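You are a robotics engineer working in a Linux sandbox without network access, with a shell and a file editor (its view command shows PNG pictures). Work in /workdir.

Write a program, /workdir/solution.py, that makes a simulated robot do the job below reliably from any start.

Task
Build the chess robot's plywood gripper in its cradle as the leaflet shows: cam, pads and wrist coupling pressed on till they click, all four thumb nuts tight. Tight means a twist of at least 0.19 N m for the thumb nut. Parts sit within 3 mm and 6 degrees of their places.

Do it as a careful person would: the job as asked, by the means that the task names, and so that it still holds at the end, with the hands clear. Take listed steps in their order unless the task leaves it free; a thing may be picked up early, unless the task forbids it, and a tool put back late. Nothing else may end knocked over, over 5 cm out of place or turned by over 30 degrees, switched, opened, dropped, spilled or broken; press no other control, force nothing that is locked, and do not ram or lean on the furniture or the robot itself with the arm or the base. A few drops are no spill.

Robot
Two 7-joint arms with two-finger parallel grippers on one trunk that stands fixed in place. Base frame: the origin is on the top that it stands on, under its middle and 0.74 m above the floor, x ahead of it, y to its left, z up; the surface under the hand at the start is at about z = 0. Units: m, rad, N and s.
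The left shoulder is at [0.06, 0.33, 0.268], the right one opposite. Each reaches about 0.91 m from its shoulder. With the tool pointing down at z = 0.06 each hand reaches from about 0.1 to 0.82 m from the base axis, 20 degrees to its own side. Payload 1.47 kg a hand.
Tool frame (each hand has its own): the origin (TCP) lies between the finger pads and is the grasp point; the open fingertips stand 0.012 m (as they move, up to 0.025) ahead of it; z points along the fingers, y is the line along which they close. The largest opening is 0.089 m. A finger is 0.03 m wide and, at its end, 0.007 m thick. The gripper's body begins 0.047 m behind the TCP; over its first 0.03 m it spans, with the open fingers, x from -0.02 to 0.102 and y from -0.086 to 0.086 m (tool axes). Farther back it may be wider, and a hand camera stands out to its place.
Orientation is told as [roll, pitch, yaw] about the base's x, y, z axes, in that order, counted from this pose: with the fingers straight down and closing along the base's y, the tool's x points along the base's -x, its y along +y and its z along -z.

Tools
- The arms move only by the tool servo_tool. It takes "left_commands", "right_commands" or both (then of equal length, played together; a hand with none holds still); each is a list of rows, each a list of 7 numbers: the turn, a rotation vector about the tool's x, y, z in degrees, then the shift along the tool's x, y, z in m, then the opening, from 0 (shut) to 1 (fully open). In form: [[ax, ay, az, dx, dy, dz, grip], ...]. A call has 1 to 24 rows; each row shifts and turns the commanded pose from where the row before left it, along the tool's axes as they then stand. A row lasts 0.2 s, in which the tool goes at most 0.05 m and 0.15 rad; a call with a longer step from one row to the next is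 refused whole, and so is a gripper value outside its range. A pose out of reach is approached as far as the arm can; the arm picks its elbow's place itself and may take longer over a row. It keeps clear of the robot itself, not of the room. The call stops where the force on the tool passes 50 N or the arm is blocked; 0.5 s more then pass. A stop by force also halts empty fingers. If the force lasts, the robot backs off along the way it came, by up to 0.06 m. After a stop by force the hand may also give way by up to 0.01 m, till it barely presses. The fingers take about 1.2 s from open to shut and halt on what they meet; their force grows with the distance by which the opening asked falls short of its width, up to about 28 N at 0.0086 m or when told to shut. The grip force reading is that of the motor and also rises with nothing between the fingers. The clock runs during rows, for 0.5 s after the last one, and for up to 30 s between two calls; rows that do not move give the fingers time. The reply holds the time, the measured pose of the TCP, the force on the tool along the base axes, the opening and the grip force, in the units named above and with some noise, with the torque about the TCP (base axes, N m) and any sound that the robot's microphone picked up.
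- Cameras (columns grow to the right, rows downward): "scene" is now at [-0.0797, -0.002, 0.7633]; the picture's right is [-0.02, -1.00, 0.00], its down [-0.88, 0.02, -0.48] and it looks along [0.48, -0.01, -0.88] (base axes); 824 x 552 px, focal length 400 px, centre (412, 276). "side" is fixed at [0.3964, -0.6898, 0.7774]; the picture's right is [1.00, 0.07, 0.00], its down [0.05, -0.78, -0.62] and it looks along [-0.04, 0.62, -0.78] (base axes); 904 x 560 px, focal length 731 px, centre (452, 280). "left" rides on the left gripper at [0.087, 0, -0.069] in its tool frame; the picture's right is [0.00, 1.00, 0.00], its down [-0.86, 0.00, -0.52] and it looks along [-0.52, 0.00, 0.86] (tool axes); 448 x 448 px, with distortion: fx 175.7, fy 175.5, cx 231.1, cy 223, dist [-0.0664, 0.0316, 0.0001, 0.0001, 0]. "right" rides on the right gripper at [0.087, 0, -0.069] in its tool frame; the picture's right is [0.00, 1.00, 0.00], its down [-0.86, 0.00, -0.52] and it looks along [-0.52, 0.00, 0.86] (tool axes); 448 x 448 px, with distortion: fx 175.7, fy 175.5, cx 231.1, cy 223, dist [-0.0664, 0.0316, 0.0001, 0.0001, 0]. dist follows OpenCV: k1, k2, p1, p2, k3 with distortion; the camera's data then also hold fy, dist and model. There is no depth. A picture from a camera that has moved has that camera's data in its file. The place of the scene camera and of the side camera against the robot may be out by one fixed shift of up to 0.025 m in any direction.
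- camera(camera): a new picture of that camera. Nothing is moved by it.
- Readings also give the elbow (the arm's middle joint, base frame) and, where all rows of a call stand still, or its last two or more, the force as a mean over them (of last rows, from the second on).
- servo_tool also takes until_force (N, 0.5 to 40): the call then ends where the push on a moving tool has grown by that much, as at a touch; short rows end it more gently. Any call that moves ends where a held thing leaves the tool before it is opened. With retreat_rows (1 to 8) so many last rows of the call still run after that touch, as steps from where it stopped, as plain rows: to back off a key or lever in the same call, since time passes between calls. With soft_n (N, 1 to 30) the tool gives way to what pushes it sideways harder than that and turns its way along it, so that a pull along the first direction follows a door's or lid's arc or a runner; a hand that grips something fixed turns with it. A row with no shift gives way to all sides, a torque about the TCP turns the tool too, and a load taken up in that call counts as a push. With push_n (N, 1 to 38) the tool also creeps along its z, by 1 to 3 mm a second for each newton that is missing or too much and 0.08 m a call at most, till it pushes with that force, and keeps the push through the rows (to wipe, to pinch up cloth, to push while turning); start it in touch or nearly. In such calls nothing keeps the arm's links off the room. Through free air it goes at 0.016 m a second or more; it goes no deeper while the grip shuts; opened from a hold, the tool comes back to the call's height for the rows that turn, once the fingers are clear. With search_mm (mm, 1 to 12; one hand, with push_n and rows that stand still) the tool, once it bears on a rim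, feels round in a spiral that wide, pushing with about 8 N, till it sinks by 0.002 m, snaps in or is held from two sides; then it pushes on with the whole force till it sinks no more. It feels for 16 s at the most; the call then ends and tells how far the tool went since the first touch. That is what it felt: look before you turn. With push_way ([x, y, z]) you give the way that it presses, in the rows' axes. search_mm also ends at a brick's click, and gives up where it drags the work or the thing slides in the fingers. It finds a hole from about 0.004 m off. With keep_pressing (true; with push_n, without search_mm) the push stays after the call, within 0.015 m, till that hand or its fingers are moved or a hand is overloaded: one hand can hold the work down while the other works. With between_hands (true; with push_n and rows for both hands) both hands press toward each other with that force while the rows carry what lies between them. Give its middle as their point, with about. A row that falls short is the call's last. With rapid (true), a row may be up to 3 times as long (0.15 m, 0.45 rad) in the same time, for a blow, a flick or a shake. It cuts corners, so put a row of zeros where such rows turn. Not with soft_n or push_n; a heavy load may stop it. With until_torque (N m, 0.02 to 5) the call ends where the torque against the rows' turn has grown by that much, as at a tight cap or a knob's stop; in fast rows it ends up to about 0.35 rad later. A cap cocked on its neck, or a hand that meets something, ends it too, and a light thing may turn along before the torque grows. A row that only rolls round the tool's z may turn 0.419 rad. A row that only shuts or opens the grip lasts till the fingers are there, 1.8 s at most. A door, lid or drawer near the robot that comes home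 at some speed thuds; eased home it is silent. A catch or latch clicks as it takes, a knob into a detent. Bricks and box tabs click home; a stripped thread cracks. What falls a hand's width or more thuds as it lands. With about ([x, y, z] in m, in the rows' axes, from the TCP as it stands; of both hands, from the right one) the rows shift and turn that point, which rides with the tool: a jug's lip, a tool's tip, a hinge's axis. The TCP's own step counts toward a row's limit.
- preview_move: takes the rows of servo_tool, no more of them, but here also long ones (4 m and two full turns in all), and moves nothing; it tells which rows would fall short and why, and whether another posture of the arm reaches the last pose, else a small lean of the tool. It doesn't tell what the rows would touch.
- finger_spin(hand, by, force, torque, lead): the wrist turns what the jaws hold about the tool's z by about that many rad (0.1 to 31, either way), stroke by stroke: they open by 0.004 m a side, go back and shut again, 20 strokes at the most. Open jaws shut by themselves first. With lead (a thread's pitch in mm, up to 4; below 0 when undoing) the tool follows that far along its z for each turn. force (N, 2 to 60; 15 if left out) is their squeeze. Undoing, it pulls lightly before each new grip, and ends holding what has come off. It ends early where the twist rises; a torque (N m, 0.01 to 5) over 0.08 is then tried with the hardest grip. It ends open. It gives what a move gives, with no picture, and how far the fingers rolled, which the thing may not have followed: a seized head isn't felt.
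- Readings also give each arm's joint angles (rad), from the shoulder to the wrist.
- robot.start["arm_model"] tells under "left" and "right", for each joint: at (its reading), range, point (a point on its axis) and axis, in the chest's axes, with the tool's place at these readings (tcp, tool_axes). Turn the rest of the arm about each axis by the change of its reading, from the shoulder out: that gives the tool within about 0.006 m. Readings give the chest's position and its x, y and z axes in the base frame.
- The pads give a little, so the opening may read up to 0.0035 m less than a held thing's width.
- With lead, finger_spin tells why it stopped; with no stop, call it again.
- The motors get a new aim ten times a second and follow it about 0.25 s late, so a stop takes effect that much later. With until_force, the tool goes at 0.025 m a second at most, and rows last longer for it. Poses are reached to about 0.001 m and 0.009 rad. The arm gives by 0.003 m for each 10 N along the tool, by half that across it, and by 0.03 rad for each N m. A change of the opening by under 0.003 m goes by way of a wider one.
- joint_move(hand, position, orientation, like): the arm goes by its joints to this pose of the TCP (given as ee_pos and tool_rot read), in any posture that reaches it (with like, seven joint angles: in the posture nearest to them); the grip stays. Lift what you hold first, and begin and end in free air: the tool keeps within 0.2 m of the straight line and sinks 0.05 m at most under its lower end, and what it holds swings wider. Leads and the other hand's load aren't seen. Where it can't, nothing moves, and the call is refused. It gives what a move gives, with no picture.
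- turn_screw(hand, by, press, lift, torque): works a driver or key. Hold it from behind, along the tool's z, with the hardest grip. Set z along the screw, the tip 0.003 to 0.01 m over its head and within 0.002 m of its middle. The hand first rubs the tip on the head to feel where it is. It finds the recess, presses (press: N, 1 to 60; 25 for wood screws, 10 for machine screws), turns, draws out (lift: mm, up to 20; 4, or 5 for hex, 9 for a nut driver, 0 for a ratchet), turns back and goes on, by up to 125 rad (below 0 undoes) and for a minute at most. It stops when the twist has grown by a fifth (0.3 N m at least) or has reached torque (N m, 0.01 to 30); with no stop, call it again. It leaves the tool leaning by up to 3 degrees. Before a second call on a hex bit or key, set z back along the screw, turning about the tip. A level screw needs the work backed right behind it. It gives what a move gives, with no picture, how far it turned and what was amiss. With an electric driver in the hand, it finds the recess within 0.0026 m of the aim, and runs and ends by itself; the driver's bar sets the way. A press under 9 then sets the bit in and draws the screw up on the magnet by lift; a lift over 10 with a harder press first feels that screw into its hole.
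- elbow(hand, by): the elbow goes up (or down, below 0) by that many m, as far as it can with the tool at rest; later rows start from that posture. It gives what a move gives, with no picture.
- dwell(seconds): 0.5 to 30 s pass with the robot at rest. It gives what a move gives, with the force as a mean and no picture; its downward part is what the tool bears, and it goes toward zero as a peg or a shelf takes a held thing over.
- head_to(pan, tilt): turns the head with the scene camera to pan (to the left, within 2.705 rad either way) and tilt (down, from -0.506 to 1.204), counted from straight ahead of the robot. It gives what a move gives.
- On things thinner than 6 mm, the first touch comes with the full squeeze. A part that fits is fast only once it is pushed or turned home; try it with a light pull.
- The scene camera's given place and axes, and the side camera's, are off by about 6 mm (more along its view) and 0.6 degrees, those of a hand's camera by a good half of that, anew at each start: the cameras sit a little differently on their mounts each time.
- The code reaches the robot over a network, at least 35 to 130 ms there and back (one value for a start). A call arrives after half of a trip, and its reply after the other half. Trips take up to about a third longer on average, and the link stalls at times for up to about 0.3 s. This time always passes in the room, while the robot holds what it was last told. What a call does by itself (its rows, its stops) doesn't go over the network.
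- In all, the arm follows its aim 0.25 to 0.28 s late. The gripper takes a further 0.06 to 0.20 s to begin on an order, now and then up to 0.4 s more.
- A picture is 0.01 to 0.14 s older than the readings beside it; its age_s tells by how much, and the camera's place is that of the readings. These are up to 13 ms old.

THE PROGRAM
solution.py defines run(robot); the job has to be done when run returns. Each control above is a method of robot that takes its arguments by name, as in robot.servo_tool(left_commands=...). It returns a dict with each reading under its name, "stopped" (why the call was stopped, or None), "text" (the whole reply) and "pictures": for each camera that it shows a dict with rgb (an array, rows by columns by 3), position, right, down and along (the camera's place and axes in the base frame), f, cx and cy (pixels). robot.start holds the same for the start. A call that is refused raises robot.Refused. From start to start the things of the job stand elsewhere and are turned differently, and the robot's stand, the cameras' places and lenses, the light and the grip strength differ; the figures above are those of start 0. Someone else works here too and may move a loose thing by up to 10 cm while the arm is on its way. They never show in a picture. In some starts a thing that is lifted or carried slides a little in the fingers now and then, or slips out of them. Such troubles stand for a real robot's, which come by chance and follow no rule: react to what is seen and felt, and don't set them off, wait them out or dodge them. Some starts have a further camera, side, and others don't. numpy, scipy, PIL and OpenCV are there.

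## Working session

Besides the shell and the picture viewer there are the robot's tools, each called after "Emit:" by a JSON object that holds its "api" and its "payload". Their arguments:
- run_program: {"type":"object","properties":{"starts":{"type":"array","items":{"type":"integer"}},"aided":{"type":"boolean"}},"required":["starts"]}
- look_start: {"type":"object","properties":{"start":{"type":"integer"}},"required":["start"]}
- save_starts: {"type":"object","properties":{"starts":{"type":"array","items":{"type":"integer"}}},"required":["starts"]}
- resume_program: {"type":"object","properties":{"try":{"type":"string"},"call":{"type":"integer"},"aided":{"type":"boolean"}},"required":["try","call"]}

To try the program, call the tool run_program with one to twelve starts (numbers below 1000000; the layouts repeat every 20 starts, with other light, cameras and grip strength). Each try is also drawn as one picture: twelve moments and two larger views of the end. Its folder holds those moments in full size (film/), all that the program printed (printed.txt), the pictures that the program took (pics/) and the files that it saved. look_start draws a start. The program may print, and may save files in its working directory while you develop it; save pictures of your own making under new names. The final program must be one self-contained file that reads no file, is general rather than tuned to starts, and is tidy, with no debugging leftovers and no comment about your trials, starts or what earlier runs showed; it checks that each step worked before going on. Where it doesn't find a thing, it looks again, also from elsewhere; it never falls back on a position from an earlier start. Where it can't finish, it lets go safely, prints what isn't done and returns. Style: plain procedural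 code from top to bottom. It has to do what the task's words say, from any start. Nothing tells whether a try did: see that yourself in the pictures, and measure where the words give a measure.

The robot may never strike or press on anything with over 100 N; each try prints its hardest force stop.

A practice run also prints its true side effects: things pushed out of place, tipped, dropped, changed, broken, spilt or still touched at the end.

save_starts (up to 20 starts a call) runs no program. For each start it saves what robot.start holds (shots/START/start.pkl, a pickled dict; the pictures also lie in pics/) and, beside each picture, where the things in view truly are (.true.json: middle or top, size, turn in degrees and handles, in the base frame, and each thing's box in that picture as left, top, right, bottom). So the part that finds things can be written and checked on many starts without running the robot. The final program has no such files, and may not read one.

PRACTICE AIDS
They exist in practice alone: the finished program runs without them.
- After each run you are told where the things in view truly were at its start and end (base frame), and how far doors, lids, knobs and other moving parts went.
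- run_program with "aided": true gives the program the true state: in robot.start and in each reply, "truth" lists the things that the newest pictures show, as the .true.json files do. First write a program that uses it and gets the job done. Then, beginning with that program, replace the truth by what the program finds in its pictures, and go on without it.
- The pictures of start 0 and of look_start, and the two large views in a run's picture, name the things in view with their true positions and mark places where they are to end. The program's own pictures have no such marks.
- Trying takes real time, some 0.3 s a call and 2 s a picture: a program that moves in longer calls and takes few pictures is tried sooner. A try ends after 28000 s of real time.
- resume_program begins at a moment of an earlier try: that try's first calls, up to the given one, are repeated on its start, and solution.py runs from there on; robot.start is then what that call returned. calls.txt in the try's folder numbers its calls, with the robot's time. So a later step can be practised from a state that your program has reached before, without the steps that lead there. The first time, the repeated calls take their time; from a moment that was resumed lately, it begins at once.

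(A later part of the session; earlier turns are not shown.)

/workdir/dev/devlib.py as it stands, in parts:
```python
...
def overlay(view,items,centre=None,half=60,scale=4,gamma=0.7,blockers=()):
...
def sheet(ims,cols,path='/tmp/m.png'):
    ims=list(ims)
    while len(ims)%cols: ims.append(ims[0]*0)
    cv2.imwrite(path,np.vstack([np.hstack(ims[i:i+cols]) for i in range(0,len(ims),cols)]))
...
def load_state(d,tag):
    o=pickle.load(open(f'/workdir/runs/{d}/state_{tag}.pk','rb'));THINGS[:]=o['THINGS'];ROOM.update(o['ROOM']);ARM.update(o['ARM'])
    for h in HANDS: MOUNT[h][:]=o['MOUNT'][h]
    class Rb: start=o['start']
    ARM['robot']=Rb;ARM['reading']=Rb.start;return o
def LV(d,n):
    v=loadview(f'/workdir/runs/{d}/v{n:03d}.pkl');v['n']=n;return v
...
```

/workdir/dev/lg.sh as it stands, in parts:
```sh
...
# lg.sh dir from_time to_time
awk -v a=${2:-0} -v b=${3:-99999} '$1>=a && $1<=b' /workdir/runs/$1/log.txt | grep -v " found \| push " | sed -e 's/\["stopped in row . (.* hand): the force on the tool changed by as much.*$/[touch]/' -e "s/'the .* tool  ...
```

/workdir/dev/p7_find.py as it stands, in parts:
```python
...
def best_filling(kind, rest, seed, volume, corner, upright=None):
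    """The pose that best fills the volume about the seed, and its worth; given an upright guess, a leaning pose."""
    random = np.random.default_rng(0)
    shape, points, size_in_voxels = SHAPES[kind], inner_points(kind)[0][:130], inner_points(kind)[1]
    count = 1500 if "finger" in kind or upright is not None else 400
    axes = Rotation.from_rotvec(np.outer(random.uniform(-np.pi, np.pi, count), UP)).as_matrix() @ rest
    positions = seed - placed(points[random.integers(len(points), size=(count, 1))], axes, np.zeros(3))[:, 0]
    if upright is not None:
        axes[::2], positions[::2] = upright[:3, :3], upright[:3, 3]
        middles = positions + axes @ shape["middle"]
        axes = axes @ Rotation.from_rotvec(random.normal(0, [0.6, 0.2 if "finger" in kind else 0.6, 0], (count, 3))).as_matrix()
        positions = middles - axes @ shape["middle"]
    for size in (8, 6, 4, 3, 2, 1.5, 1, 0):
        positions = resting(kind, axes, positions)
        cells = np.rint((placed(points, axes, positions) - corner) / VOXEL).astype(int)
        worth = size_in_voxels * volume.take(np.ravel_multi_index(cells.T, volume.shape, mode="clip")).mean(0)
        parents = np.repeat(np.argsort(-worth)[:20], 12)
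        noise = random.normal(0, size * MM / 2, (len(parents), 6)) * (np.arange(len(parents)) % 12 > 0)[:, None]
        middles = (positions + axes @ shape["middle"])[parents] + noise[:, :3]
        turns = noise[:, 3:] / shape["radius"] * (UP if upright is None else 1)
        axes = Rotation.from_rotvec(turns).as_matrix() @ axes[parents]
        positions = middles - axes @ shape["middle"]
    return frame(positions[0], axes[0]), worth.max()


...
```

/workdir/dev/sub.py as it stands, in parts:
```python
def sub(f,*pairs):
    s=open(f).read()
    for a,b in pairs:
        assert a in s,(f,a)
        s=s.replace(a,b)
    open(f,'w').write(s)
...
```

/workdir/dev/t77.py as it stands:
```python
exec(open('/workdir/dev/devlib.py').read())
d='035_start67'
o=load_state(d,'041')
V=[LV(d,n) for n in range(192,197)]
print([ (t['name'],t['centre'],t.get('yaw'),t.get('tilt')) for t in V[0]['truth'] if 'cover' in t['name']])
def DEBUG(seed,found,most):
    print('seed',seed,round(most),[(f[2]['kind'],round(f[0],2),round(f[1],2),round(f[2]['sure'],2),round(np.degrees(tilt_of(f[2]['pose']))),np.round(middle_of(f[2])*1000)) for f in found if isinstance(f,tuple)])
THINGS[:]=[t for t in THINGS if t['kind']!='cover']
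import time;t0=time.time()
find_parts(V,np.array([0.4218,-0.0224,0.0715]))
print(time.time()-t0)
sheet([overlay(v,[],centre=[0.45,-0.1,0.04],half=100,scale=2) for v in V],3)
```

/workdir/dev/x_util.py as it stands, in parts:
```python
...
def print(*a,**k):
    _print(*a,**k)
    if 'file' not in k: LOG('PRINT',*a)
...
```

```bash
cd /workdir/dev; T=$(grep "DROP right finger" ../runs/035_start118/log.txt | awk '{print $1}'); awk -v a=$T '$1>=a' ../runs/035_start118/log.txt | grep -v "refit\|==== " | cut -c1-200 | sed 's/  */ /g' | head -50
```

```text
 967.1 168 DROP right finger False [443.8 105.6 173.4 -0.1 -0.3 -0. ]
 968.6 168 LANDED [('plywood finger', [375.0, 102.0, 61.0], -90.0, 0), ('plywood finger', [524.0, 98.0, 14.0], -166.0, 173)]
 968.6 168 PRINT Trying again, as the right finger has slipped out.
 995.4 169 look round right finger [0.4189 0.1042 0.071 ] [107, 108, 109, 110, 111]
 995.4 171 found right finger [520.2 122.8 14. 0. -0. 103.5] tilt 0 0.56
 995.4 177 resettle right finger right part [520.2 122.8 14. 0. -0. 103.5] z [ 0. -0. 1.] to [ 0. -0. 1.] tool [ 509.8 166.1 39.9 -111.4 -141.3 0. ] in tool [-44.5 0. 25.9 180. -
1016.0 177 closed 0.0142 0.014 [ 0.9 -0.4 0.2 -0.1 0.1 -0.3]
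1028.6 177 set down [ 1.6 0.7 -1.1 -0. -0.2 -0.1] []
1063.9 178 look round right finger [ 0.3929 -0.2243 0.027 ] [113, 114, 115, 116, 117]
1063.9 180 found right finger [ 412. -209.1 19.1 -17.5 -1. 29.1] tilt 17 0.63
1063.9 183 resettle right finger right part [ 412. -209.1 19.1 -17.5 -1. 29.1] z [-0.0922 0.2828 0.9547] to [-0.0582 -0.017 0.9982] tool [ 382.4 -222.7 41.5 -46.3 173.9 -0. ] in to
1086.2 184 closed 0.0158 0.014 [ 0.3 -0.1 0.3 -0. -0.2 -0.2]
1096.6 184 set down [ 0. 0.6 -2.1 0.1 0. 0.1] []
1132.2 185 look round right finger [ 0.3898 -0.2448 0.03 ] [119, 120, 121, 122, 123]
1132.2 190 found right finger [ 368.3 -255.3 19.1 1.1 24.5 -159.8] tilt 17 0.62
1132.2 193 resettle right finger right part [ 368.3 -255.3 19.1 1.1 24.5 -159.8] z [ 0.0343 -0.2946 0.955 ] to [-0.0614 -0.0179 0.998 ] tool [ 368.6 -258. 40.1 -177.5 -29.9 0. ] in to
1153.3 194 closed 0.0355 0.034 [ 0.3 0.2 -1.1 0.1 0.1 0.4]
1161.1 194 set down [-1.8 1.6 -2.2 0.1 0.1 -0. ] ["stopped in row 11 (right hand): the force on the tool changed by as much as was asked; the commanded pose now lies on the row's line, as far alon
1196.6 195 look round right finger [ 0.3883 -0.2463 0.03 ] [125, 126, 127, 128, 129]
1196.6 198 found right finger [ 364.7 -252.5 19.4 1.4 25. -162. ] tilt 17 0.62
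1196.6 200 resettle right finger right part [ 364.7 -252.5 19.4 1.4 25. -162. ] z [ 0.0258 -0.2973 0.9544] to [-0.0585 -0.0171 0.9981] tool [ 396.6 -246. 41.8 178.1 26.2 0. ] in to
1215.2 200 closed 0.0155 0.014 [ 1.1 0.7 -1.4 0.2 0.4 -0.1]
1223.2 200 set down [ 1.9 0.6 -2.7 0.2 0.2 -0. ] ["stopped in row 11 (right hand): the force on the tool changed by as much as was asked; the commanded pose now lies on the row's line, as far alon
1258.4 201 look round right finger [ 0.3916 -0.2443 0.03 ] [131, 132, 133, 134, 135]
1258.4 204 found right finger [ 369.8 -254.3 19.3 1.2 24.7 -160.3] tilt 17 0.61
1258.4 210 resettle right finger right part [ 369.8 -254.3 19.3 1.2 24.7 -160.3] z [ 0.0317 -0.2957 0.9547] to [-0.0612 -0.0179 0.998 ] tool [ 370.1 -256.9 40.3 177.7 28.9 0. ] in to
1280.2 210 closed 0.0356 0.034 [-0.6 -0.3 0.5 -0.3 0.2 0. ]
1288.2 210 set down [-2.2 -0.1 -0.9 0.2 0.3 -0. ] ["stopped in row 12 (right hand): the force on the tool changed by as much as was asked; the commanded pose now lies on the row's line, as far alon
1325.0 211 look round right finger [ 0.3875 -0.2448 0.03 ] [137, 138, 139, 140, 141]
1325.0 213 found right finger [ 365.9 -250.1 19.2 1.7 25. -162.4] tilt 17 0.63
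1325.0 217 resettle right finger right part [ 365.9 -250.1 19.2 1.7 25. -162.4] z [ 0.0206 -0.298 0.9543] to [-0.0617 -0.018 0.9979] tool [ 366.1 -252.8 40.3 178.2 25.6 0. ] in to
1343.8 217 closed 0.0356 0.034 [-1.4 -0.4 0.5 -0.4 0.1 -0.1]
1351.8 217 set down [ 1.5 2.6 -0.9 -0.1 0.2 -0. ] ["stopped in row 12 (right hand): the force on the tool changed by as much as was asked; the commanded pose now lies on the row's line, as far alon
1387.7 219 look round right finger [ 0.3918 -0.2464 0.03 ] [143, 144, 145, 146, 147]
1387.7 221 found right finger [ 369.9 -251.8 19.4 1.8 25. -162.6] tilt 17 0.62
1387.7 223 resettle right finger right part [ 369.9 -251.8 19.4 1.8 25. -162.6] z [ 0.0196 -0.2984 0.9542] to [-0.0621 -0.0181 0.9979] tool [ 370.1 -254.5 40.4 178.2 25.4 0. ] in to
1404.8 223 closed 0.0357 0.034 [ 0.3 -0.2 0.4 -0.1 -0. 0.3]
1412.9 223 set down [-1.1 2.1 -0.6 0.2 0.1 -0.2] ["stopped in row 12 (right hand): the force on the tool changed by as much as was asked; the commanded pose now lies on the row's line, as far alon
1447.5 224 look round right finger [ 0.3892 -0.2465 0.03 ] [149, 150, 151, 152, 153]
1447.5 229 found right finger [ 365.6 -252.8 19.3 1.6 24.7 -162.3] tilt 17 0.62
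1447.5 234 resettle right finger right part [ 365.6 -252.8 19.3 1.6 24.7 -162.3] z [ 0.0225 -0.2949 0.9553] to [-0.0597 -0.0174 0.9981] tool [ 397.6 -246.3 41.8 178.1 25.8 0. ] in to
1470.2 234 closed 0.0149 0.014 [ 0.1 -0.7 1.3 -0.2 0.3 -0.1]
1478.3 234 set down [-0.5 0.7 -0.6 0.3 -0.3 0.2] ["stopped in row 13 (right hand): the force on the tool changed by as much as was asked; the commanded pose now lies on the row's line, as far alon
1513.7 235 look round right finger [ 0.3893 -0.2451 0.03 ] [155, 156, 157, 158, 159]
1513.7 238 found right finger [ 368.2 -256.2 19.2 1.2 24.3 -160.5] tilt 17 0.62
1513.7 243 resettle right finger right part [ 368.2 -256.2 19.2 1.2 24.3 -160.5] z [ 0.0308 -0.2913 0.9561] to [-0.06 -0.0175 0.998 ] tool [ 368.5 -258.8 40.3 -177.7 -28.7 0. ] in to
1534.4 243 closed 0.0356 0.034 [ 0.5 -0.1 -0.4 -0.5 -0.3 0.2]
1542.4 244 set down [-1.7 -2.1 -1.6 0.2 0.4 -0. ] ["stopped in row 11 (right hand): the force on the tool changed by as much as was asked; the commanded pose now lies on the row's line, as far alon
1577.7 245 look round right finger [ 0.3874 -0.2427 0.03 ] [161, 162, 163, 164, 165]
1577.7 250 found right finger [ 364. -248.9 19.3 1.6 24.5 -162. ] tilt 17 0.62
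```

```bash
cd /workdir/dev; T=$(grep "DROP cam" ../runs/035_start119/log.txt | awk '{print $1}'); awk -v a=$T '$1>=a' ../runs/035_start119/log.txt | grep -v "refit\|==== " | sed 's/  */ /g' | sed -e 's/\["stopped in row . (.* hand): the force on the tool changed by as much.*$/[touch]/' | cut -c1-150 | head -90
```

```text
 265.0 43 DROP cam False [ 426.7 -44.2 173.2 0.2 0.2 -180. ]
 266.1 43 ! ['heard: thud']
 266.1 43 LANDED [('oval cam', [422.0, -74.0, 29.0], 41.0, 180)]
 266.1 43 PRINT Trying again, as the cam has slipped out.
 290.5 44 look round cam [ 0.4267 -0.0441 0.033 ] [42, 43, 44, 45, 46]
 290.5 44 search assembly [42, 43, 44, 45, 46]
 290.5 45 found cam [421.3 -74.5 23. 0. -0. 130.4] tilt 0 0.81
 290.5 45 fit cam left part [421.3 -74.5 23. 0. -0. 130.4] tool [ 421.3 -74.5 49.7 -163.4 75.6 0. ] seat tool [ 440. -23.9 76.2 -0.1 -180. 0. ] 0.01
 305.5 45 closed 0.028 0.028 [-0.3 -0.5 0.4 -0. 0.1 0.1]
 314.1 45 centred [ 0.2 -0.1 10.7 -0. 0.1 0.2]
 316.4 45 touched [-0. -0.7 7.5 -0. 0.1 0.2]
 334.2 45 searched [-2.2 2. 0.1 -0.7 -0.7 0.2]
 335.3 45 pressed [-2. 1.7 0. -0.7 -0.5 -0.2]
 336.5 45 pressed [-1.2 1.3 -0.7 -0.7 -0.7 -0.2]
 337.7 45 pressed [-0.1 1.2 -2.9 -0.7 -0.8 -0.2]
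 337.7 46 PRINT Trying again, as the cam does not click this way up.
 349.6 46 set down [-0.4 -0.9 1.2 -0.2 -0. 0.1] ["stopped in row 13 (left hand): the force on the tool changed by as much as was asked; the commanded 
 381.9 47 look round cam [0.3499 0.197 0.02 ] [50, 51, 52, 53, 54]
 381.9 48 found cam [347.7 197.2 14. -0. 0. -0.2] tilt 0 0.82
 408.6 49 checked plate 0.65 2784
 408.6 49 checked servo 0.3 956
 533.9 63 resettle cam right part [347.7 197.2 26. 180. -0.3 -0. ] z [-0. -0. -1.] to [ 0.499 -0.8666 -0. ] tool [350.3 197.2 42.4 0.2 164. -0. ] in t
 559.1 63 closed 0.0278 0.028 [ 0.2 -0.3 -0. 0. 0.1 0.1]
 571.8 63 set down [15. 0.1 -4.5 0.1 -0.1 0.1] [touch]
 604.7 65 look round cam [ 0.3894 -0.3237 0.03 ] [87, 88, 89, 90, 91]
 604.7 66 found cam [ 407.3 -350.9 14. 0. -0. -58. ] tilt 0 0.85
 604.7 68 resettle cam right part [ 407.3 -350.9 26. -157.4 87.3 -0. ] z [ 0. 0. -1.] to [ 0.499 -0.8666 -0. ] tool [ 405.9 -348.6 42.4 -149.5 82.9 21
 621.7 68 closed 0.0282 0.028 [ 0.7 0.1 -0.3 0.1 0. -0.3]
 632.6 69 set down [15.1 0.3 -4. -0.1 0. 0.1] [touch]
 665.3 70 look round cam [ 0.3895 -0.3243 0.03 ] [93, 94, 95, 96, 97]
 665.3 72 found cam [ 358.4 -333.7 28.3 -15.4 110.1 -107.9] tilt 89 0.83
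 665.3 80 resettle cam right part [ 358.4 -333.7 28.3 -15.4 110.1 -107.9] z [ 0.4341 -0.9006 0.0188] to [-0.224 0.1297 0.9659] tool [ 365.4 -348.1 40.
 689.4 80 closed 0.0426 0.044 [-1. 0.8 1.3 0. -0.1 0. ]
 701.4 80 set down [ 7.3 -0. -2.2 -0.1 -0.2 -0.3] ["stopped in row 10 (right hand): the force on the tool changed by as much as was asked; the command
 735.7 82 look round cam [ 0.2699 -0.2837 0.03 ] [99, 100, 101, 102, 103]
 735.7 83 found cam [ 271.5 -284.5 14. 0. -0. 73.3] tilt 0 0.85
 735.7 83 fit cam left part [ 271.5 -284.5 14. 0. -0. 73.3] tool [ 271.5 -284.5 40.7 -107.4 144.4 0. ] seat tool [ 440. -23.9 76.2 -0.1 -180. 0. ] 0.0
 762.4 83 closed 0.0279 0.028 [ 0.4 0. 0.5 0.1 -0.1 0. ]
 772.0 84 centred [ 0.6 -0.8 13.1 -0.2 -0. -0.1]
 773.4 84 touched [ 0.8 -0.9 13.2 -0.2 0. -0.1]
 790.5 84 searched [-0.7 0.9 10.4 0.2 0.1 0.5]
 792.9 84 centred [ 0.7 -0.8 11.6 -0.1 -0.2 -0.1]
 794.2 84 touched [ 0.7 -0.8 11.7 -0.1 -0. -0.1]
 811.4 84 searched [ 0.9 0.7 6.4 0.3 -0.4 -0.8]
 812.2 85 PRINT Trying again, as the cam has turned in the fingers.
 822.7 85 set down [-0.9 -0.7 0.2 -0. -0.1 -0. ] ["stopped in row 12 (left hand): the force on the tool changed by as much as was asked; the commanded
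 852.6 86 look round cam [0.3514 0.1963 0.0248] [108, 109, 110, 111, 112]
 852.6 87 found cam [350.1 196.1 14. 0. -0. 40.5] tilt 0 0.84
 879.4 88 checked plate 0.64 2773
 879.4 88 checked servo 0.32 948
 879.4 90 fit cam left part [350.1 196.1 14. 0. -0. 40.5] tool [350.1 196.1 40.7 -62.4 168.9 0. ] seat tool [ 440. -23.9 76.2 -0.1 -180. 0. ] 0.016
 897.5 90 closed 0.0281 0.028 [0.3 0.4 0.5 0.2 0. 0. ]
 904.3 90 centred [ 0.1 0.5 10.2 -0.1 -0.2 0. ]
 907.4 90 touched [ 0.8 -0.9 5.7 -0.1 -0.2 0.1]
 924.5 90 searched [ 1.1 -5. 4.6 -0.1 -0.4 -0.8]
 925.7 90 pressed [ 1.2 -5. 4.5 -0.3 -0.2 0.1]
 926.9 90 pressed [ 1.5 -5.6 4.4 -0.2 -0.1 0.1]
 928.1 90 pressed [ 2. -6.1 4.3 -0.3 -0.3 0.1]
 930.4 90 centred [-0.3 0.4 10. -0.2 -0.1 -0.1]
 933.5 90 touched [ 0.3 -0.1 4.8 -0.2 -0.1 -0.1]
 950.7 91 searched [ 4.1 -0.1 4.4 -0.1 0. -0.9]
 951.9 91 pressed [ 4.6 -0.6 4.3 -0.2 -0.4 0.2]
 953.0 91 pressed [ 4.7 -1. 4.5 -0.1 -0.2 0.2]
 954.2 91 pressed [ 5.5 -1.5 4.2 -0.1 -0.4 0.2]
 956.4 91 centred [-0.2 0.5 9.9 0.1 0. 0.1]
 959.6 91 touched [ 0.6 -0.6 4.7 -0. -0. 0.2]
 976.8 91 searched [ 3. 4.3 4.5 -0.1 -0.1 0.1]
 978.0 91 pressed [ 3.4 4.2 4.5 -0.1 -0.3 0.1]
 979.1 91 pressed [ 3.7 4.1 4.2 -0.1 -0.3 0.1]
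 980.3 91 pressed [ 3.8 3.9 4.1 0. -0.4 0.2]
 981.1 91 PRINT Trying again, as the cam does not go on.
 993.6 91 set down [-0.1 1. -1.9 0.1 0.3 -0.2] ["stopped in row 12 (left hand): the force on the tool changed by as much as was asked; the commanded p
1027.3 92 look round cam [0.3512 0.1962 0.0219] [122, 123, 124, 125, 126]
1027.3 93 found cam [349.4 196.3 14.1 -0. 0. 89.9] tilt 0 0.81
1053.9 94 checked plate 0.65 2780
1053.9 94 checked servo 0.3 951
1182.6 106 fit cam right part [349.4 196.3 14.1 -0. 0. 89.9] tool [ 349.4 196.3 40.7 127.1 -127.4 0. ] seat tool [ 440. -23.9 76.2 -0.1 -180. 0. ] 0.0
1203.1 106 closed 0.0278 0.028 [-0.8 1.1 -0.1 0.2 -0.1 0.2]
1216.4 107 centred [ 0.1 -0.1 10.6 -0. 0.1 0.3]
1219.6 107 touched [ 0. -0. 4.8 0.1 0.1 0.2]
1236.9 107 searched [ 1.1 -2.8 4.1 0.5 -0.4 -1. ]
1238.1 107 pressed [ 1.2 -2.7 4. 0.4 -0.4 -0. ]
1239.3 107 pressed [ 2. -2.8 3.7 0.5 -0.6 -0. ]
1240.5 107 pressed [ 2.1 -2.6 3.6 0.6 -0.6 0.1]
1242.9 107 centred [-0.5 -0.6 10.5 -0.1 0.1 0.1]
1246.2 107 touched [0.4 0.5 3.9 0. 0.1 0.1]
1263.4 107 searched [ 1.9 -2.7 3.2 0.4 -0.1 -0.7]
1264.6 107 pressed [ 2.3 -2.5 3.1 0.4 -0.6 -0.2]
1265.8 107 pressed [ 2.6 -2.5 3.1 0.5 -0.6 -0.2]
1267.0 107 pressed [ 4.3 -1.9 3.1 0.9 -0.3 -0.2]
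```

```bash
cd /workdir/dev; cat t73.py; cat pads.py; cat tw.py; cd ../runs; grep -h "checked" 03[245]_start*/log.txt | awk '{k=$4; s=$5; n=$6; if($5=="finger"){k="finger"; s=$6; n=$7}; if(n>100) print k, s}' | sort | awk '{a[$1]=a[$1]" "$2} END{for(k in a){n=split(a[k],b," "); printf "%s n=%d low:",k,n; for(i=1;i<=14&&i<=n;i++) printf " %s",b[i]; print "  med",b[int(n/2)]}}'
```

```text
import glob,re,pickle,os
import numpy as np
for d in sorted(glob.glob('/workdir/runs/029_*')+glob.glob('/workdir/runs/03[24]_*'),key=lambda d:int(d.rpartition('start')[2])%20):
    s=int(d.rpartition('start')[2]);first={};last={}
    fs=sorted(glob.glob(d+'/v*.pkl'))
    for f in fs[:42]:
        for t in pickle.load(open(f,'rb')).get('truth') or []:
            if t['name'].split()[-1] in('collar','spacer','cam','pad','coupling') and t['tilt']>5: first[(t['name'].split()[-1],tuple(np.round(t['centre'][:2],2)))]=(t['tilt'],t['centre'])
    for l in open(d+'/log.txt'):
        if ' truth [' in l:
            for n,c,y,tl in re.findall(r"\('([a-z ]+)', \[([^\]]*)\], ([-\d.]+), (\d+)\)",l):
                c=np.array(eval(c))
                if c[2]>44 and n.split()[-1] in('collar','spacer','cam','pad'): last[(n.split()[-1],tuple(np.round(c[:2]/20)))]=int(tl)
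    print(s%20,os.path.basename(d),'start:',[(k[0],v[0],np.round(np.array(v[1])*1000).astype(int).tolist()) for k,v in first.items()],'| END inverted:',[k[0] for k,v in last.items() if v>90])
import sys,re,ast
for d in sys.argv[1:]:
    out=[];step=None
    for l in open(f'/workdir/runs/{d}/log.txt'):
        m=re.search(r'==== step (\d+)',l)
        if m: step=int(m.group(1))
        if ' truth ' in l and 'plywood finger' in l:
            y=re.findall(r"'plywood finger', \[([-\d.]+), ([-\d.]+), ([-\d.]+)\], ([-\d.]+)",l)
            y=sorted(y,key=lambda a:-float(a[1]))
            out.append(f"{step}:"+'/'.join('%d'%(float(a[3])+90) for a in y))
        if ' pads ' in l: out.append('S')
    print(d,' '.join(out))
import re,glob,sys
for d in sorted(glob.glob('/workdir/runs/%s_*'%sys.argv[1])):
    o=''
    for l in open(d+'/log.txt'):
        w=l.split()
        if len(w)<3: continue
        y=re.search(r'\[\((\d+), (-?\d+)',l);y='(%s)'%y.group(2) if y else ''
        if w[2]=='====' and o: print(d[-2:],o);o=''
        if w[2]=='gripped': o+=' |G%s%s'%(w[4][:2],y)
        if w[2]=='ran': o+=' r%s%s'%(w[3],y)
        if w[2]=='pull': o+=' %d%s'%(round(float(w[3])*100),y)
spacer n=25 low: 0.26 0.32 0.42 0.45 0.62 0.62 0.63 0.63 0.64 0.64 0.68 0.68 0.68 0.69  med 0.68
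finger n=112 low: 0.21 0.21 0.22 0.24 0.24 0.27 0.38 0.38 0.39 0.4 0.41 0.41 0.65 0.66  med 0.77
servo n=42 low: 0.19 0.2 0.26 0.3 0.3 0.31 0.32 0.33 0.34 0.38 0.46 0.46 0.46 0.48  med 0.66
pad n=70 low: 0.14 0.15 0.18 0.19 0.23 0.39 0.43 0.45 0.68 0.7 0.71 0.71 0.73 0.73  med 0.79
nut n=92 low: 0.59 0.6 0.62 0.62 0.62 0.63 0.64 0.64 0.64 0.65 0.65 0.65 0.65 0.66  med 0.72
plate n=65 low: 0.2 0.2 0.24 0.37 0.39 0.41 0.52 0.52 0.53 0.55 0.55 0.56 0.56 0.56  med 0.63
bush n=27 low: 0.33 0.33 0.33 0.34 0.34 0.35 0.35 0.36 0.39 0.58 0.59 0.59 0.59 0.6  med 0.59
coupling n=23 low: 0.63 0.7 0.7 0.72 0.73 0.74 0.74 0.75 0.75 0.78 0.79 0.8 0.8 0.8  med 0.79
cover n=23 low: 0.72 0.73 0.74 0.74 0.74 0.76 0.76 0.77 0.78 0.79 0.79 0.79 0.8 0.8  med 0.79
collar n=42 low: 0.19 0.2 0.2 0.26 0.27 0.28 0.28 0.28 0.33 0.34 0.35 0.37 0.39 0.44  med 0.66
cam n=35 low: 0.21 0.21 0.22 0.28 0.36 0.37 0.73 0.73 0.73 0.75 0.78 0.79 0.8 0.8  med 0.8
```

```bash
cd /workdir/dev; sed -i "s#glob.glob('/workdir/runs/029_\*')+glob.glob('/workdir/runs/03\[24\]_\*')#glob.glob('/workdir/runs/035_*')#" t73.py; python t73.py | cut -c1-330; cd ../runs; for f in 03[245]_start*/log.txt; do awk -v f=${f%/*} '$3=="checked"{k=$4; s=$5; n=$6; if($5=="finger"){k="finger"; s=$6; n=$7}; if(n>100 && s<0.5) o=o" "k":"s} END{if(o) print f,substr(o,1,200)}' $f; done; for s in 60 83 69 70 94 71 75 77; do echo $s; grep " pads " 035_start$s/log.txt | sed 's/  */ /g; s/array//g; s/grip pad//g' | cut -c1-170; done
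```

```text
0 035_start60 start: [('spacer', 90, [196, -260, 6])] | END inverted: []
3 035_start83 start: [('collar', 90, [530, 197, 9]), ('spacer', 90, [197, -406, 6])] | END inverted: []
4 035_start104 start: [] | END inverted: []
7 035_start67 start: [('pad', 180, [190, 231, 7]), ('pad', 180, [341, 232, 21])] | END inverted: []
9 035_start69 start: [('collar', 180, [266, 389, 5]), ('spacer', 90, [271, -403, 20]), ('cam', 37, [216, 297, 18])] | END inverted: ['collar', 'spacer']
10 035_start70 start: [('collar', 180, [445, 390, 5]), ('spacer', 90, [196, -208, 6])] | END inverted: ['collar']
11 035_start71 start: [] | END inverted: []
14 035_start94 start: [('collar', 90, [158, 216, 9])] | END inverted: ['collar']
15 035_start75 start: [] | END inverted: []
17 035_start77 start: [] | END inverted: []
18 035_start118 start: [] | END inverted: []
19 035_start119 start: [('cam', 180, [422, -74, 29])] | END inverted: []
032_start53  servo:0.49 servo:0.48 bush:0.33 plate:0.37 servo:0.46 cam:0.37 bush:0.39 finger:0.4 finger:0.38 collar:0.37 plate:0.39 servo:0.46 cam:0.28 finger:0.41 finger:0.39 collar:0.39 collar:0.44 pad:0.39 ser
034_start107  bush:0.33 bush:0.34 bush:0.35 bush:0.33 bush:0.36 bush:0.34 bush:0.35
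034_start108  collar:0.28 collar:0.28 collar:0.2 plate:0.2 servo:0.19 cam:0.21 finger:0.21 finger:0.24 collar:0.27 collar:0.2 pad:0.18 pad:0.15 plate:0.2 servo:0.2 cam:0.21 finger:0.21 finger:0.22 collar:0.26 coll
035_start119  servo:0.3 servo:0.32 servo:0.3 servo:0.38 servo:0.33 servo:0.34 servo:0.31
60
 636.1 66 pads [([0.1, 4. ]), ([ 0. , -0.3])] [('', [303.0, 4.0, 68.0], -40.0, 0), ('', [303.0, -49.0, 68.0], 128.0, 0)]
 653.4 67 pads [([0.4, 0.7]), ([ 0.2, -0.3])] [('', [303.0, 0.0, 68.0], -40.0, 0), ('', [303.0, -49.0, 68.0], 128.0, 0)]
1667.9 125 pads [([-0.1, 2.7]), ([-0.5, 2.5])] [('', [303.0, 4.0, 68.0], -41.0, 0), ('', [302.0, -44.0, 68.0], 126.0, 0)]
1698.8 126 pads [([0.5, 1.3]), ([0.3, 1.3])] [('', [304.0, 2.0, 68.0], -42.0, 0), ('', [303.0, -45.0, 68.0], 125.0, 0)]
83
1304.2 222 pads [([0.7, 1.3]), ([ 0.3, -1.8])] [('', [303.0, 1.0, 68.0], -131.0, 0), ('', [303.0, -50.0, 68.0], -60.0, 0)]
1323.7 223 pads [([0.7, 1.4]), ([-0.2, -0.3])] [('', [303.0, 1.0, 68.0], -131.0, 0), ('', [302.0, -49.0, 68.0], -59.0, 0)]
2730.6 339 pads [([-0.3, -0.2]), ([0. , 1.9])] [('', [303.0, 0.0, 68.0], -131.0, 0), ('', [303.0, -46.0, 68.0], -60.0, 0)]
2748.0 340 pads [([-0.5, 1.1]), ([-0.3, -0.5])] [('', [303.0, 0.0, 68.0], -131.0, 0), ('', [302.0, -48.0, 68.0], -60.0, 0)]
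69
 929.1 118 pads [([0.7, 7.7]), ([0.5, 1.5])] [('', [303.0, 7.0, 68.0], -137.0, 0), ('', [303.0, -46.0, 68.0], -114.0, 0)]
 947.0 120 pads [([ 0., -0.]), ([0.5, 1.6])] [('', [302.0, -1.0, 68.0], -135.0, 0), ('', [303.0, -46.0, 68.0], -114.0, 0)]
 964.3 120 pads [([-0.1, -0. ]), ([ 0.7, -0.1])] [('', [302.0, -1.0, 68.0], -135.0, 0), ('', [303.0, -48.0, 68.0], -113.0, 0)]
2004.2 213 pads [([-0.4, 1.8]), ([-0.5, 3. ])] [('', [303.0, 3.0, 68.0], -136.0, 0), ('', [302.0, -43.0, 68.0], -116.0, 0)]
2032.8 215 pads [([ 0.1, -0.2]), ([-0.3, -0.7])] [('', [303.0, 1.0, 68.0], -135.0, 0), ('', [302.0, -47.0, 68.0], -113.0, 0)]
70
 772.4 90 pads [([ 0. , -0.1]), ([ 0.5, -1.2])] [('', [303.0, -49.0, 68.0], -56.0, 0), ('', [303.0, 0.0, 68.0], 145.0, 0)]
2091.2 211 pads [([-0.7, -0.3]), ([-0.1, -1.2])] [('', [302.0, -49.0, 68.0], -56.0, 0), ('', [302.0, 0.0, 68.0], 145.0, 0)]
94
1088.5 142 pads [([0.4, 5. ]), ([0.7, 0.2])] [('', [254.0, 3.0, 68.0], 59.0, 0), ('', [254.0, 55.0, 68.0], -85.0, 0)]
1109.8 143 pads [([-0., 0.]), ([0.8, 0.3])] [('', [254.0, 3.0, 68.0], 59.0, 0), ('', [253.0, 50.0, 68.0], -85.0, 0)]
2066.3 206 pads [([-0. , -0.2]), ([0.5, 6.2])] [('', [253.0, 9.0, 68.0], 56.0, 0), ('', [253.0, 50.0, 68.0], -85.0, 0)]
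2086.4 207 pads [([ 0. , -0.1]), ([ 0.4, -0.2])] [('', [253.0, 3.0, 68.0], 58.0, 0), ('', [253.0, 50.0, 68.0], -85.0, 0)]
71
 775.4 86 pads [([0.7, 4.1]), ([ 0.3, -1.4])] [('', [304.0, 5.0, 68.0], 51.0, 0), ('', [303.0, -49.0, 68.0], -80.0, 0)]
 794.7 87 pads [([-0.2, 2.1]), ([ 0.4, -1.3])] [('', [302.0, 2.0, 68.0], 52.0, 0), ('', [303.0, -49.0, 68.0], -80.0, 0)]
 815.9 89 pads [([-0.1, 0.6]), ([ 0.4, -1.4])] [('', [302.0, 1.0, 68.0], 50.0, 0), ('', [303.0, -49.0, 68.0], -80.0, 0)]
1648.8 123 pads [([-0.2, 2. ]), ([-0.2, -0.2])] [('', [302.0, 2.0, 68.0], 50.0, 0), ('', [302.0, -47.0, 68.0], -81.0, 0)]
1668.2 124 pads [([-0.2, 1.9]), ([-0. , -0.2])] [('', [302.0, 2.0, 68.0], 49.0, 0), ('', [302.0, -47.0, 68.0], -81.0, 0)]
1689.8 125 pads [([0.3, 2.1]), ([-0.1, -0.2])] [('', [303.0, 2.0, 68.0], 48.0, 0), ('', [302.0, -47.0, 68.0], -81.0, 0)]
75
 861.6 95 pads [([0.8, 8.6]), ([0.5, 0.7])] [('', [303.0, 54.0, 68.0], -144.0, 0), ('', [304.0, 109.0, 68.0], -30.0, 0)]
 883.1 96 pads [([ 0.2, -0. ]), ([0.7, 2. ])] [('', [303.0, 54.0, 68.0], -144.0, 0), ('', [303.0, 100.0, 68.0], -26.0, 0)]
 902.9 97 pads [([ 0.2, -0.1]), ([ 0.2, -0.1])] [('', [302.0, 53.0, 68.0], -144.0, 0), ('', [303.0, 100.0, 68.0], -26.0, 0)]
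1666.8 121 pads [([0.1, 3.4]), ([0.3, 3.4])] [('', [303.0, 55.0, 68.0], -146.0, 0), ('', [302.0, 103.0, 68.0], -27.0, 0)]
1699.5 122 pads [([0.3, 0.4]), ([-0.2, -0.1])] [('', [302.0, 52.0, 68.0], -145.0, 0), ('', [303.0, 100.0, 68.0], -25.0, 0)]
77
 771.1 83 pads [([ 0.6, 10.2]), ([0.3, 0.4])] [('', [303.0, 11.0, 68.0], 42.0, 0), ('', [303.0, -47.0, 68.0], 83.0, 0)]
 790.7 84 pads [([-0.1, 0.3]), ([0.2, 0.4])] [('', [303.0, 1.0, 68.0], 44.0, 0), ('', [303.0, -47.0, 68.0], 83.0, 0)]
1686.4 139 pads [([-0.6, -0.7]), ([-0.3, 0.4])] [('', [302.0, 0.0, 68.0], 44.0, 0), ('', [302.0, -47.0, 68.0], 82.0, 0)]
```

```bash
cd /workdir/dev; python tw.py 035 | sed 's/([-0-9]*)//g' | cut -c1-150; cat > t78.py <<'E'
from devlib import *
d='035_start119'
o=load_state(d,'005')
A=[overlay(LV(d,n),[],centre=[0.3477,0.1972,0.02],half=35,scale=4) for n in (50,51,52,53)]
A+=[overlay(LV(d,n),[],centre=[0.3501,0.1961,0.02],half=35,scale=4) for n in (108,109,110,111)]
for n in (50,108): print([(t['name'],t['centre'],t['yaw'],t['tilt']) for t in LV(d,n)['truth'] if 'cam' in t['name'] or 'servo' in t['name']])
for n in range(46,62): print(n,[(t['centre'],t['yaw'],t['tilt']) for t in LV(d,n)['truth'] if 'servo' in t['name']])
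sheet(A,4)
E
OMP_NUM_THREADS=1 python t78.py
```

```text
60  |G28 r4.59 16 20 29 |G28 r0.05 30 21 33 11 32
60  |G27 r4.61 8 23 |G27 r0.03 24 21 13 20 32 18 36
60  |G27 r4.75 17 32 |G28 r0.16 15 40 7 27 8 25
60  |G27 r4.94 19 |G28 r0.05 41 14 27 8 25 4 22
69  |G28 r4.66 24 29 |G27 r0.03 27 6 26 18 19 36
69  |G27 r4.72 18 26 |G28 r0.2 27 12 21 27 9 24
69  |G27 r5.0 18 |G27 r0.03 24 28 8 13 0 21 25 22
69  |G28 r5.29 |G27 r0.08 31 20 17 8 36 13 29 0 23
70  |G22 r4.97 14 |G22 r0.03 22 21 3 13 9 17 27 11 9 5 15 2 13 16 16 23 9 21 |G22 r0.03 8 24
70  |G22 r5.2 15 |G21 r0.04 7 29 16 17 13 19 4 17 17 19 22 14 23 5 18 22
70  |G22 r4.99 16 |G21 r0.2 24 11 25 4 14 20 -4 25 2 20 5 5 15 12 28
70  |G21 r5.06 9 |G22 r0.17 22 9 16 9 25 25 12 22
71  |G24 r5.04 10 |G24 r0.03 12 23 11 28 1 17 11 12 21 10 22 13 24
71  |G23 r4.82 13 23 |G24 r0.04 1 21 9 13 20 13 24 2 21 -1 14 15 12 24 11 22
71  |G23 r4.85 14 31 |G24 r0.01 20 19 17 13 25 9 18 0 20 7 13 20 5 23 3 17 12 9 |G23 r0.01 24
71  |G24 r4.98 16 |G23 r0.03 26 12 19 2 19 6 9 24 10 11 10 15 4 13 24 16 22
75  |G22 r4.55 9 30 23 |G23 r0.03 9 21 18 21 37 14 26
75  |G23 r4.74 14 30 |G23 r0.0 28 34 13 26 19 23
75  |G22 r4.92 6 |G23 r0.09 34 24 32 12 27 6 21 12
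75  |G22 r4.86 26 16 |G23 r0.0 20 26 12 28 13 25
77  |G27 r4.71 13 29 |G28 r0.01 21 23 13 22 23 14
77  |G27 r4.53 27 26 7 |G27 r0.02 21 25 15 28 7
77  |G28 r5.18 29 |G27 r0.07 35 13 26 12 27 6 24
77  |G28 r4.69 33 19 |G28 r0.0 15 30 12 23 -2 21 19 23
83  |G28 r4.7 18 25 |G28 r0.05 35 27 9 21 32 16
83  |G28 r4.73 37 18 |G28 r0.01 11 33 8 28 25 20
83  |G27 r4.78 24 33 |G27 r0.08 18 35 19 32 14 25
83  |G28 r4.98 23 |G28 r0.02 31 21 27 7 29 26 20
94  |G27 r4.69 32 38 |G27 r0.06 21 6 24 8 22 15
94  |G28 r4.81 21 26 |G27 r0.07 24 18 19 29 11 28
94  |G27 r4.86 20 32 |G27 r0.23 13 27 6 11 11 21 23 14 37
94  |G28 r5.07 25 |G27 r0.11 25 4 20 23 19 39 17
[('servo motor', [0.446, -0.014, 0.046], -102.0, 0), ('oval cam', [0.349, 0.197, 0.02], 90.0, 180)]
[('servo motor', [0.429, -0.014, 0.046], -96.0, 0), ('oval cam', [0.351, 0.196, 0.02], 131.0, 0)]
46 [([0.451, -0.024, 0.04], -90.0, 0)]
47 [([0.451, -0.024, 0.04], -90.0, 0)]
48 [([0.451, -0.024, 0.04], -90.0, 0)]
49 [([0.45, -0.023, 0.04], -90.0, 0)]
50 [([0.446, -0.014, 0.046], -102.0, 0)]
51 [([0.446, -0.014, 0.046], -102.0, 0)]
52 [([0.446, -0.014, 0.046], -102.0, 0)]
53 [([0.446, -0.014, 0.046], -102.0, 0)]
54 [([0.446, -0.014, 0.046], -102.0, 0)]
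55 [([0.446, -0.014, 0.046], -102.0, 0)]
56 [([0.446, -0.014, 0.046], -102.0, 0)]
57 [([0.446, -0.014, 0.046], -102.0, 0)]
58 [([0.446, -0.014, 0.046], -102.0, 0)]
59 [([0.446, -0.014, 0.046], -102.0, 0)]
60 [([0.446, -0.014, 0.046], -102.0, 0)]
61 [([0.446, -0.014, 0.046], -102.0, 0)]
```

View /tmp/m.png

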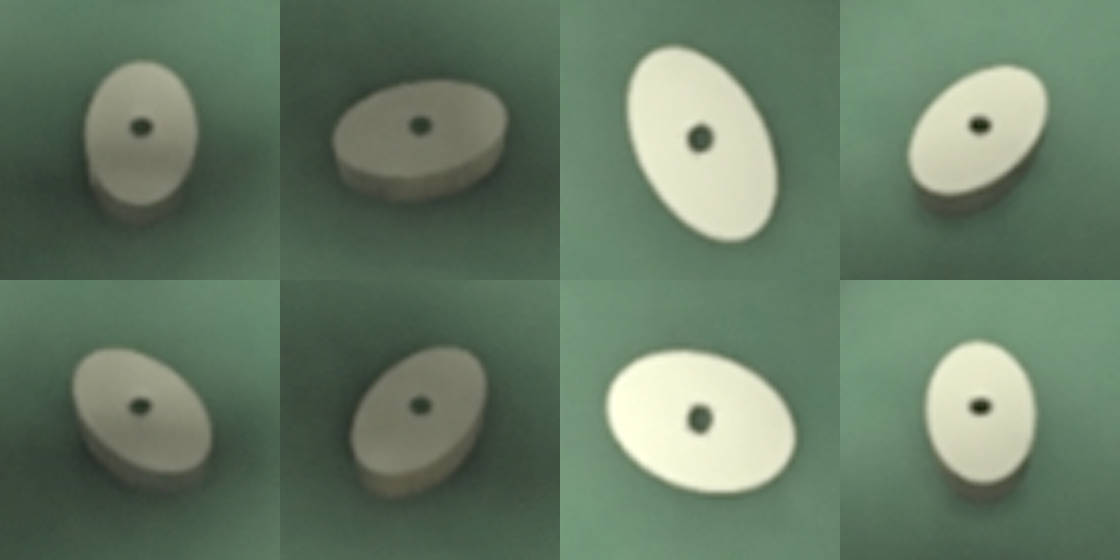

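```bash
cd /workdir/runs; cat > ../dev/t79.py <<'E'
import glob,re,pickle,numpy as np,collections
tot=collections.Counter()
for d in sorted(glob.glob('/workdir/runs/02[789]_*')+glob.glob('/workdir/runs/03[0-9]_*')):
    try: L=open(d+'/log.txt').read().split('\n')
    except: continue
    picks=sum(' closed ' in l for l in L);out=[]
    for i,l in enumerate(L):
        m=re.search('as the (.*) has slipped out',l)
        if m and not any('DROP' in x for x in L[max(0,i-4):i]):
            k=m[1];nx=[x for x in L[i:i+12] if 'look round' in x];tc=[float(x.split()[0]) for x in L[:i] if ' closed ' in x][-1]
            fl=[x for x in L[i:i+60] if 'found '+k in x][:1]
            s=''
            if fl:
                w=re.search(r'\[([^\]]*)\] tilt (\d+)',fl[0]);s='%s t%s'%(np.array(w[1].split()[:3],float).round().astype(int).tolist(),w[2]) if w else ''
            out.append('%s(+%.0fs) %s'%(k,float(l.split()[0])-tc,s))
    tot['picks']+=picks;tot['slips']+=len(out);tot['runs']+=1;tot['runs with']+=bool(out)
    if out: print(d[-12:],picks,'; '.join(out))
print(tot)
E
python ../dev/t79.py
```

```text
/027_start27 17 left finger(+1s) [435, 155, 14] t0
/027_start28 29 spacer(+1s) [392, -297, 21] t80
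/029_start43 10 left finger(+2s) [168, 77, 0] t0
/029_start49 28 coupling(+1s) [151, -136, 16] t90
/032_start53 23 collar(+7s) [451, 68, 19] t3
/032_start59 28 bush(+3s) [297, 357, 10] t90
034_start100 30 nut(+3s) [334, -10, 28] t175
034_start108 34 pad(+52s) [321, -48, 48] t14
/034_start61 30 servo(+5s) [318, -188, 14] t0; cam(+4s) [238, 101, 14] t0; bush(+3s) [515, 169, 14] t0
/034_start62 32 left finger(+5s) [295, -248, 14] t0
/034_start65 31 bush(+2s) [300, 305, 14] t0; nut(+6s) [192, -268, 13] t180
/034_start74 26 coupling(+5s) 
035_start104 12 right finger(+3s) [522, 233, 14] t0
/035_start60 26 left finger(+2s) [270, 110, 14] t0; right finger(+5s) [351, 231, 14] t0; spacer(+2s) [388, -306, 14] t0
/035_start67 26 pad(+6s) [342, 233, 14] t0; bush(+2s) [280, 340, 24] t90; collar(+4s) [490, 145, 14] t0; pad(+11s) [357, 195, 23] t90; cover(+6s) [453, -118, 29] t16
/035_start75 24 bush(+10s) [431, 157, 14] t0
/035_start77 25 left finger(+6s) [214, 97, 14] t0
/035_start83 34 nut(+4s) [458, 129, 27] t180; nut(+7s) [435, -161, 27] t180
/035_start94 27 spacer(+5s) [453, -266, 14] t0
Counter({'picks': 1131, 'runs': 52, 'slips': 29, 'runs with': 19})
```

```bash
cd /workdir/dev; mkdir -p old5; cp p[0-9]*.py x_util.py old5/; cat sub.py; cat > /tmp/e1.py <<'E'
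import sys;sys.path.insert(0,'/workdir/dev')
from sub import *
sub('p7_find.py',
("""        parents = np.repeat(np.argsort(-worth)[:20], 12)
""","""        if kind == "cover":  # of all the ways in which a thin plate fits, the flattest covers most in the pictures
            worth *= np.abs(axes[:, 2, 2])
        parents = np.repeat(np.argsort(-worth)[:20], 12)
"""))
E
python /tmp/e1.py; OMP_NUM_THREADS=1 python t77.py | sed 's/np.float64//g; s/array//g' | cut -c1-200 | head -30
```

```text
def sub(f,*pairs):
    s=open(f).read()
    for a,b in pairs:
        assert a in s,(f,a)
        s=s.replace(a,b)
    open(f,'w').write(s)
def cut(f,a,b,new):
    s=open(f).read();i=s.index(a);j=s.index(b,i) if b else len(s)
    open(f,'w').write(s[:i]+new+s[j:])
[('cover plate', [0.451, -0.13, 0.054], -173.0, 31)]
seed [ 0.4878 -0.1244  0.034 ] 1763 [('cover', (0.35), (0.4), (0.21), 0, ([ 451., -115.,   34.])), ('cover', (0.92), (0.56), (0.77), 31, ([ 452., -128.,   54.]))]
found cover [ 451.7 -122.3   44.    22.7   25.2  -81. ] tilt 31 0.77
2.177295207977295
```

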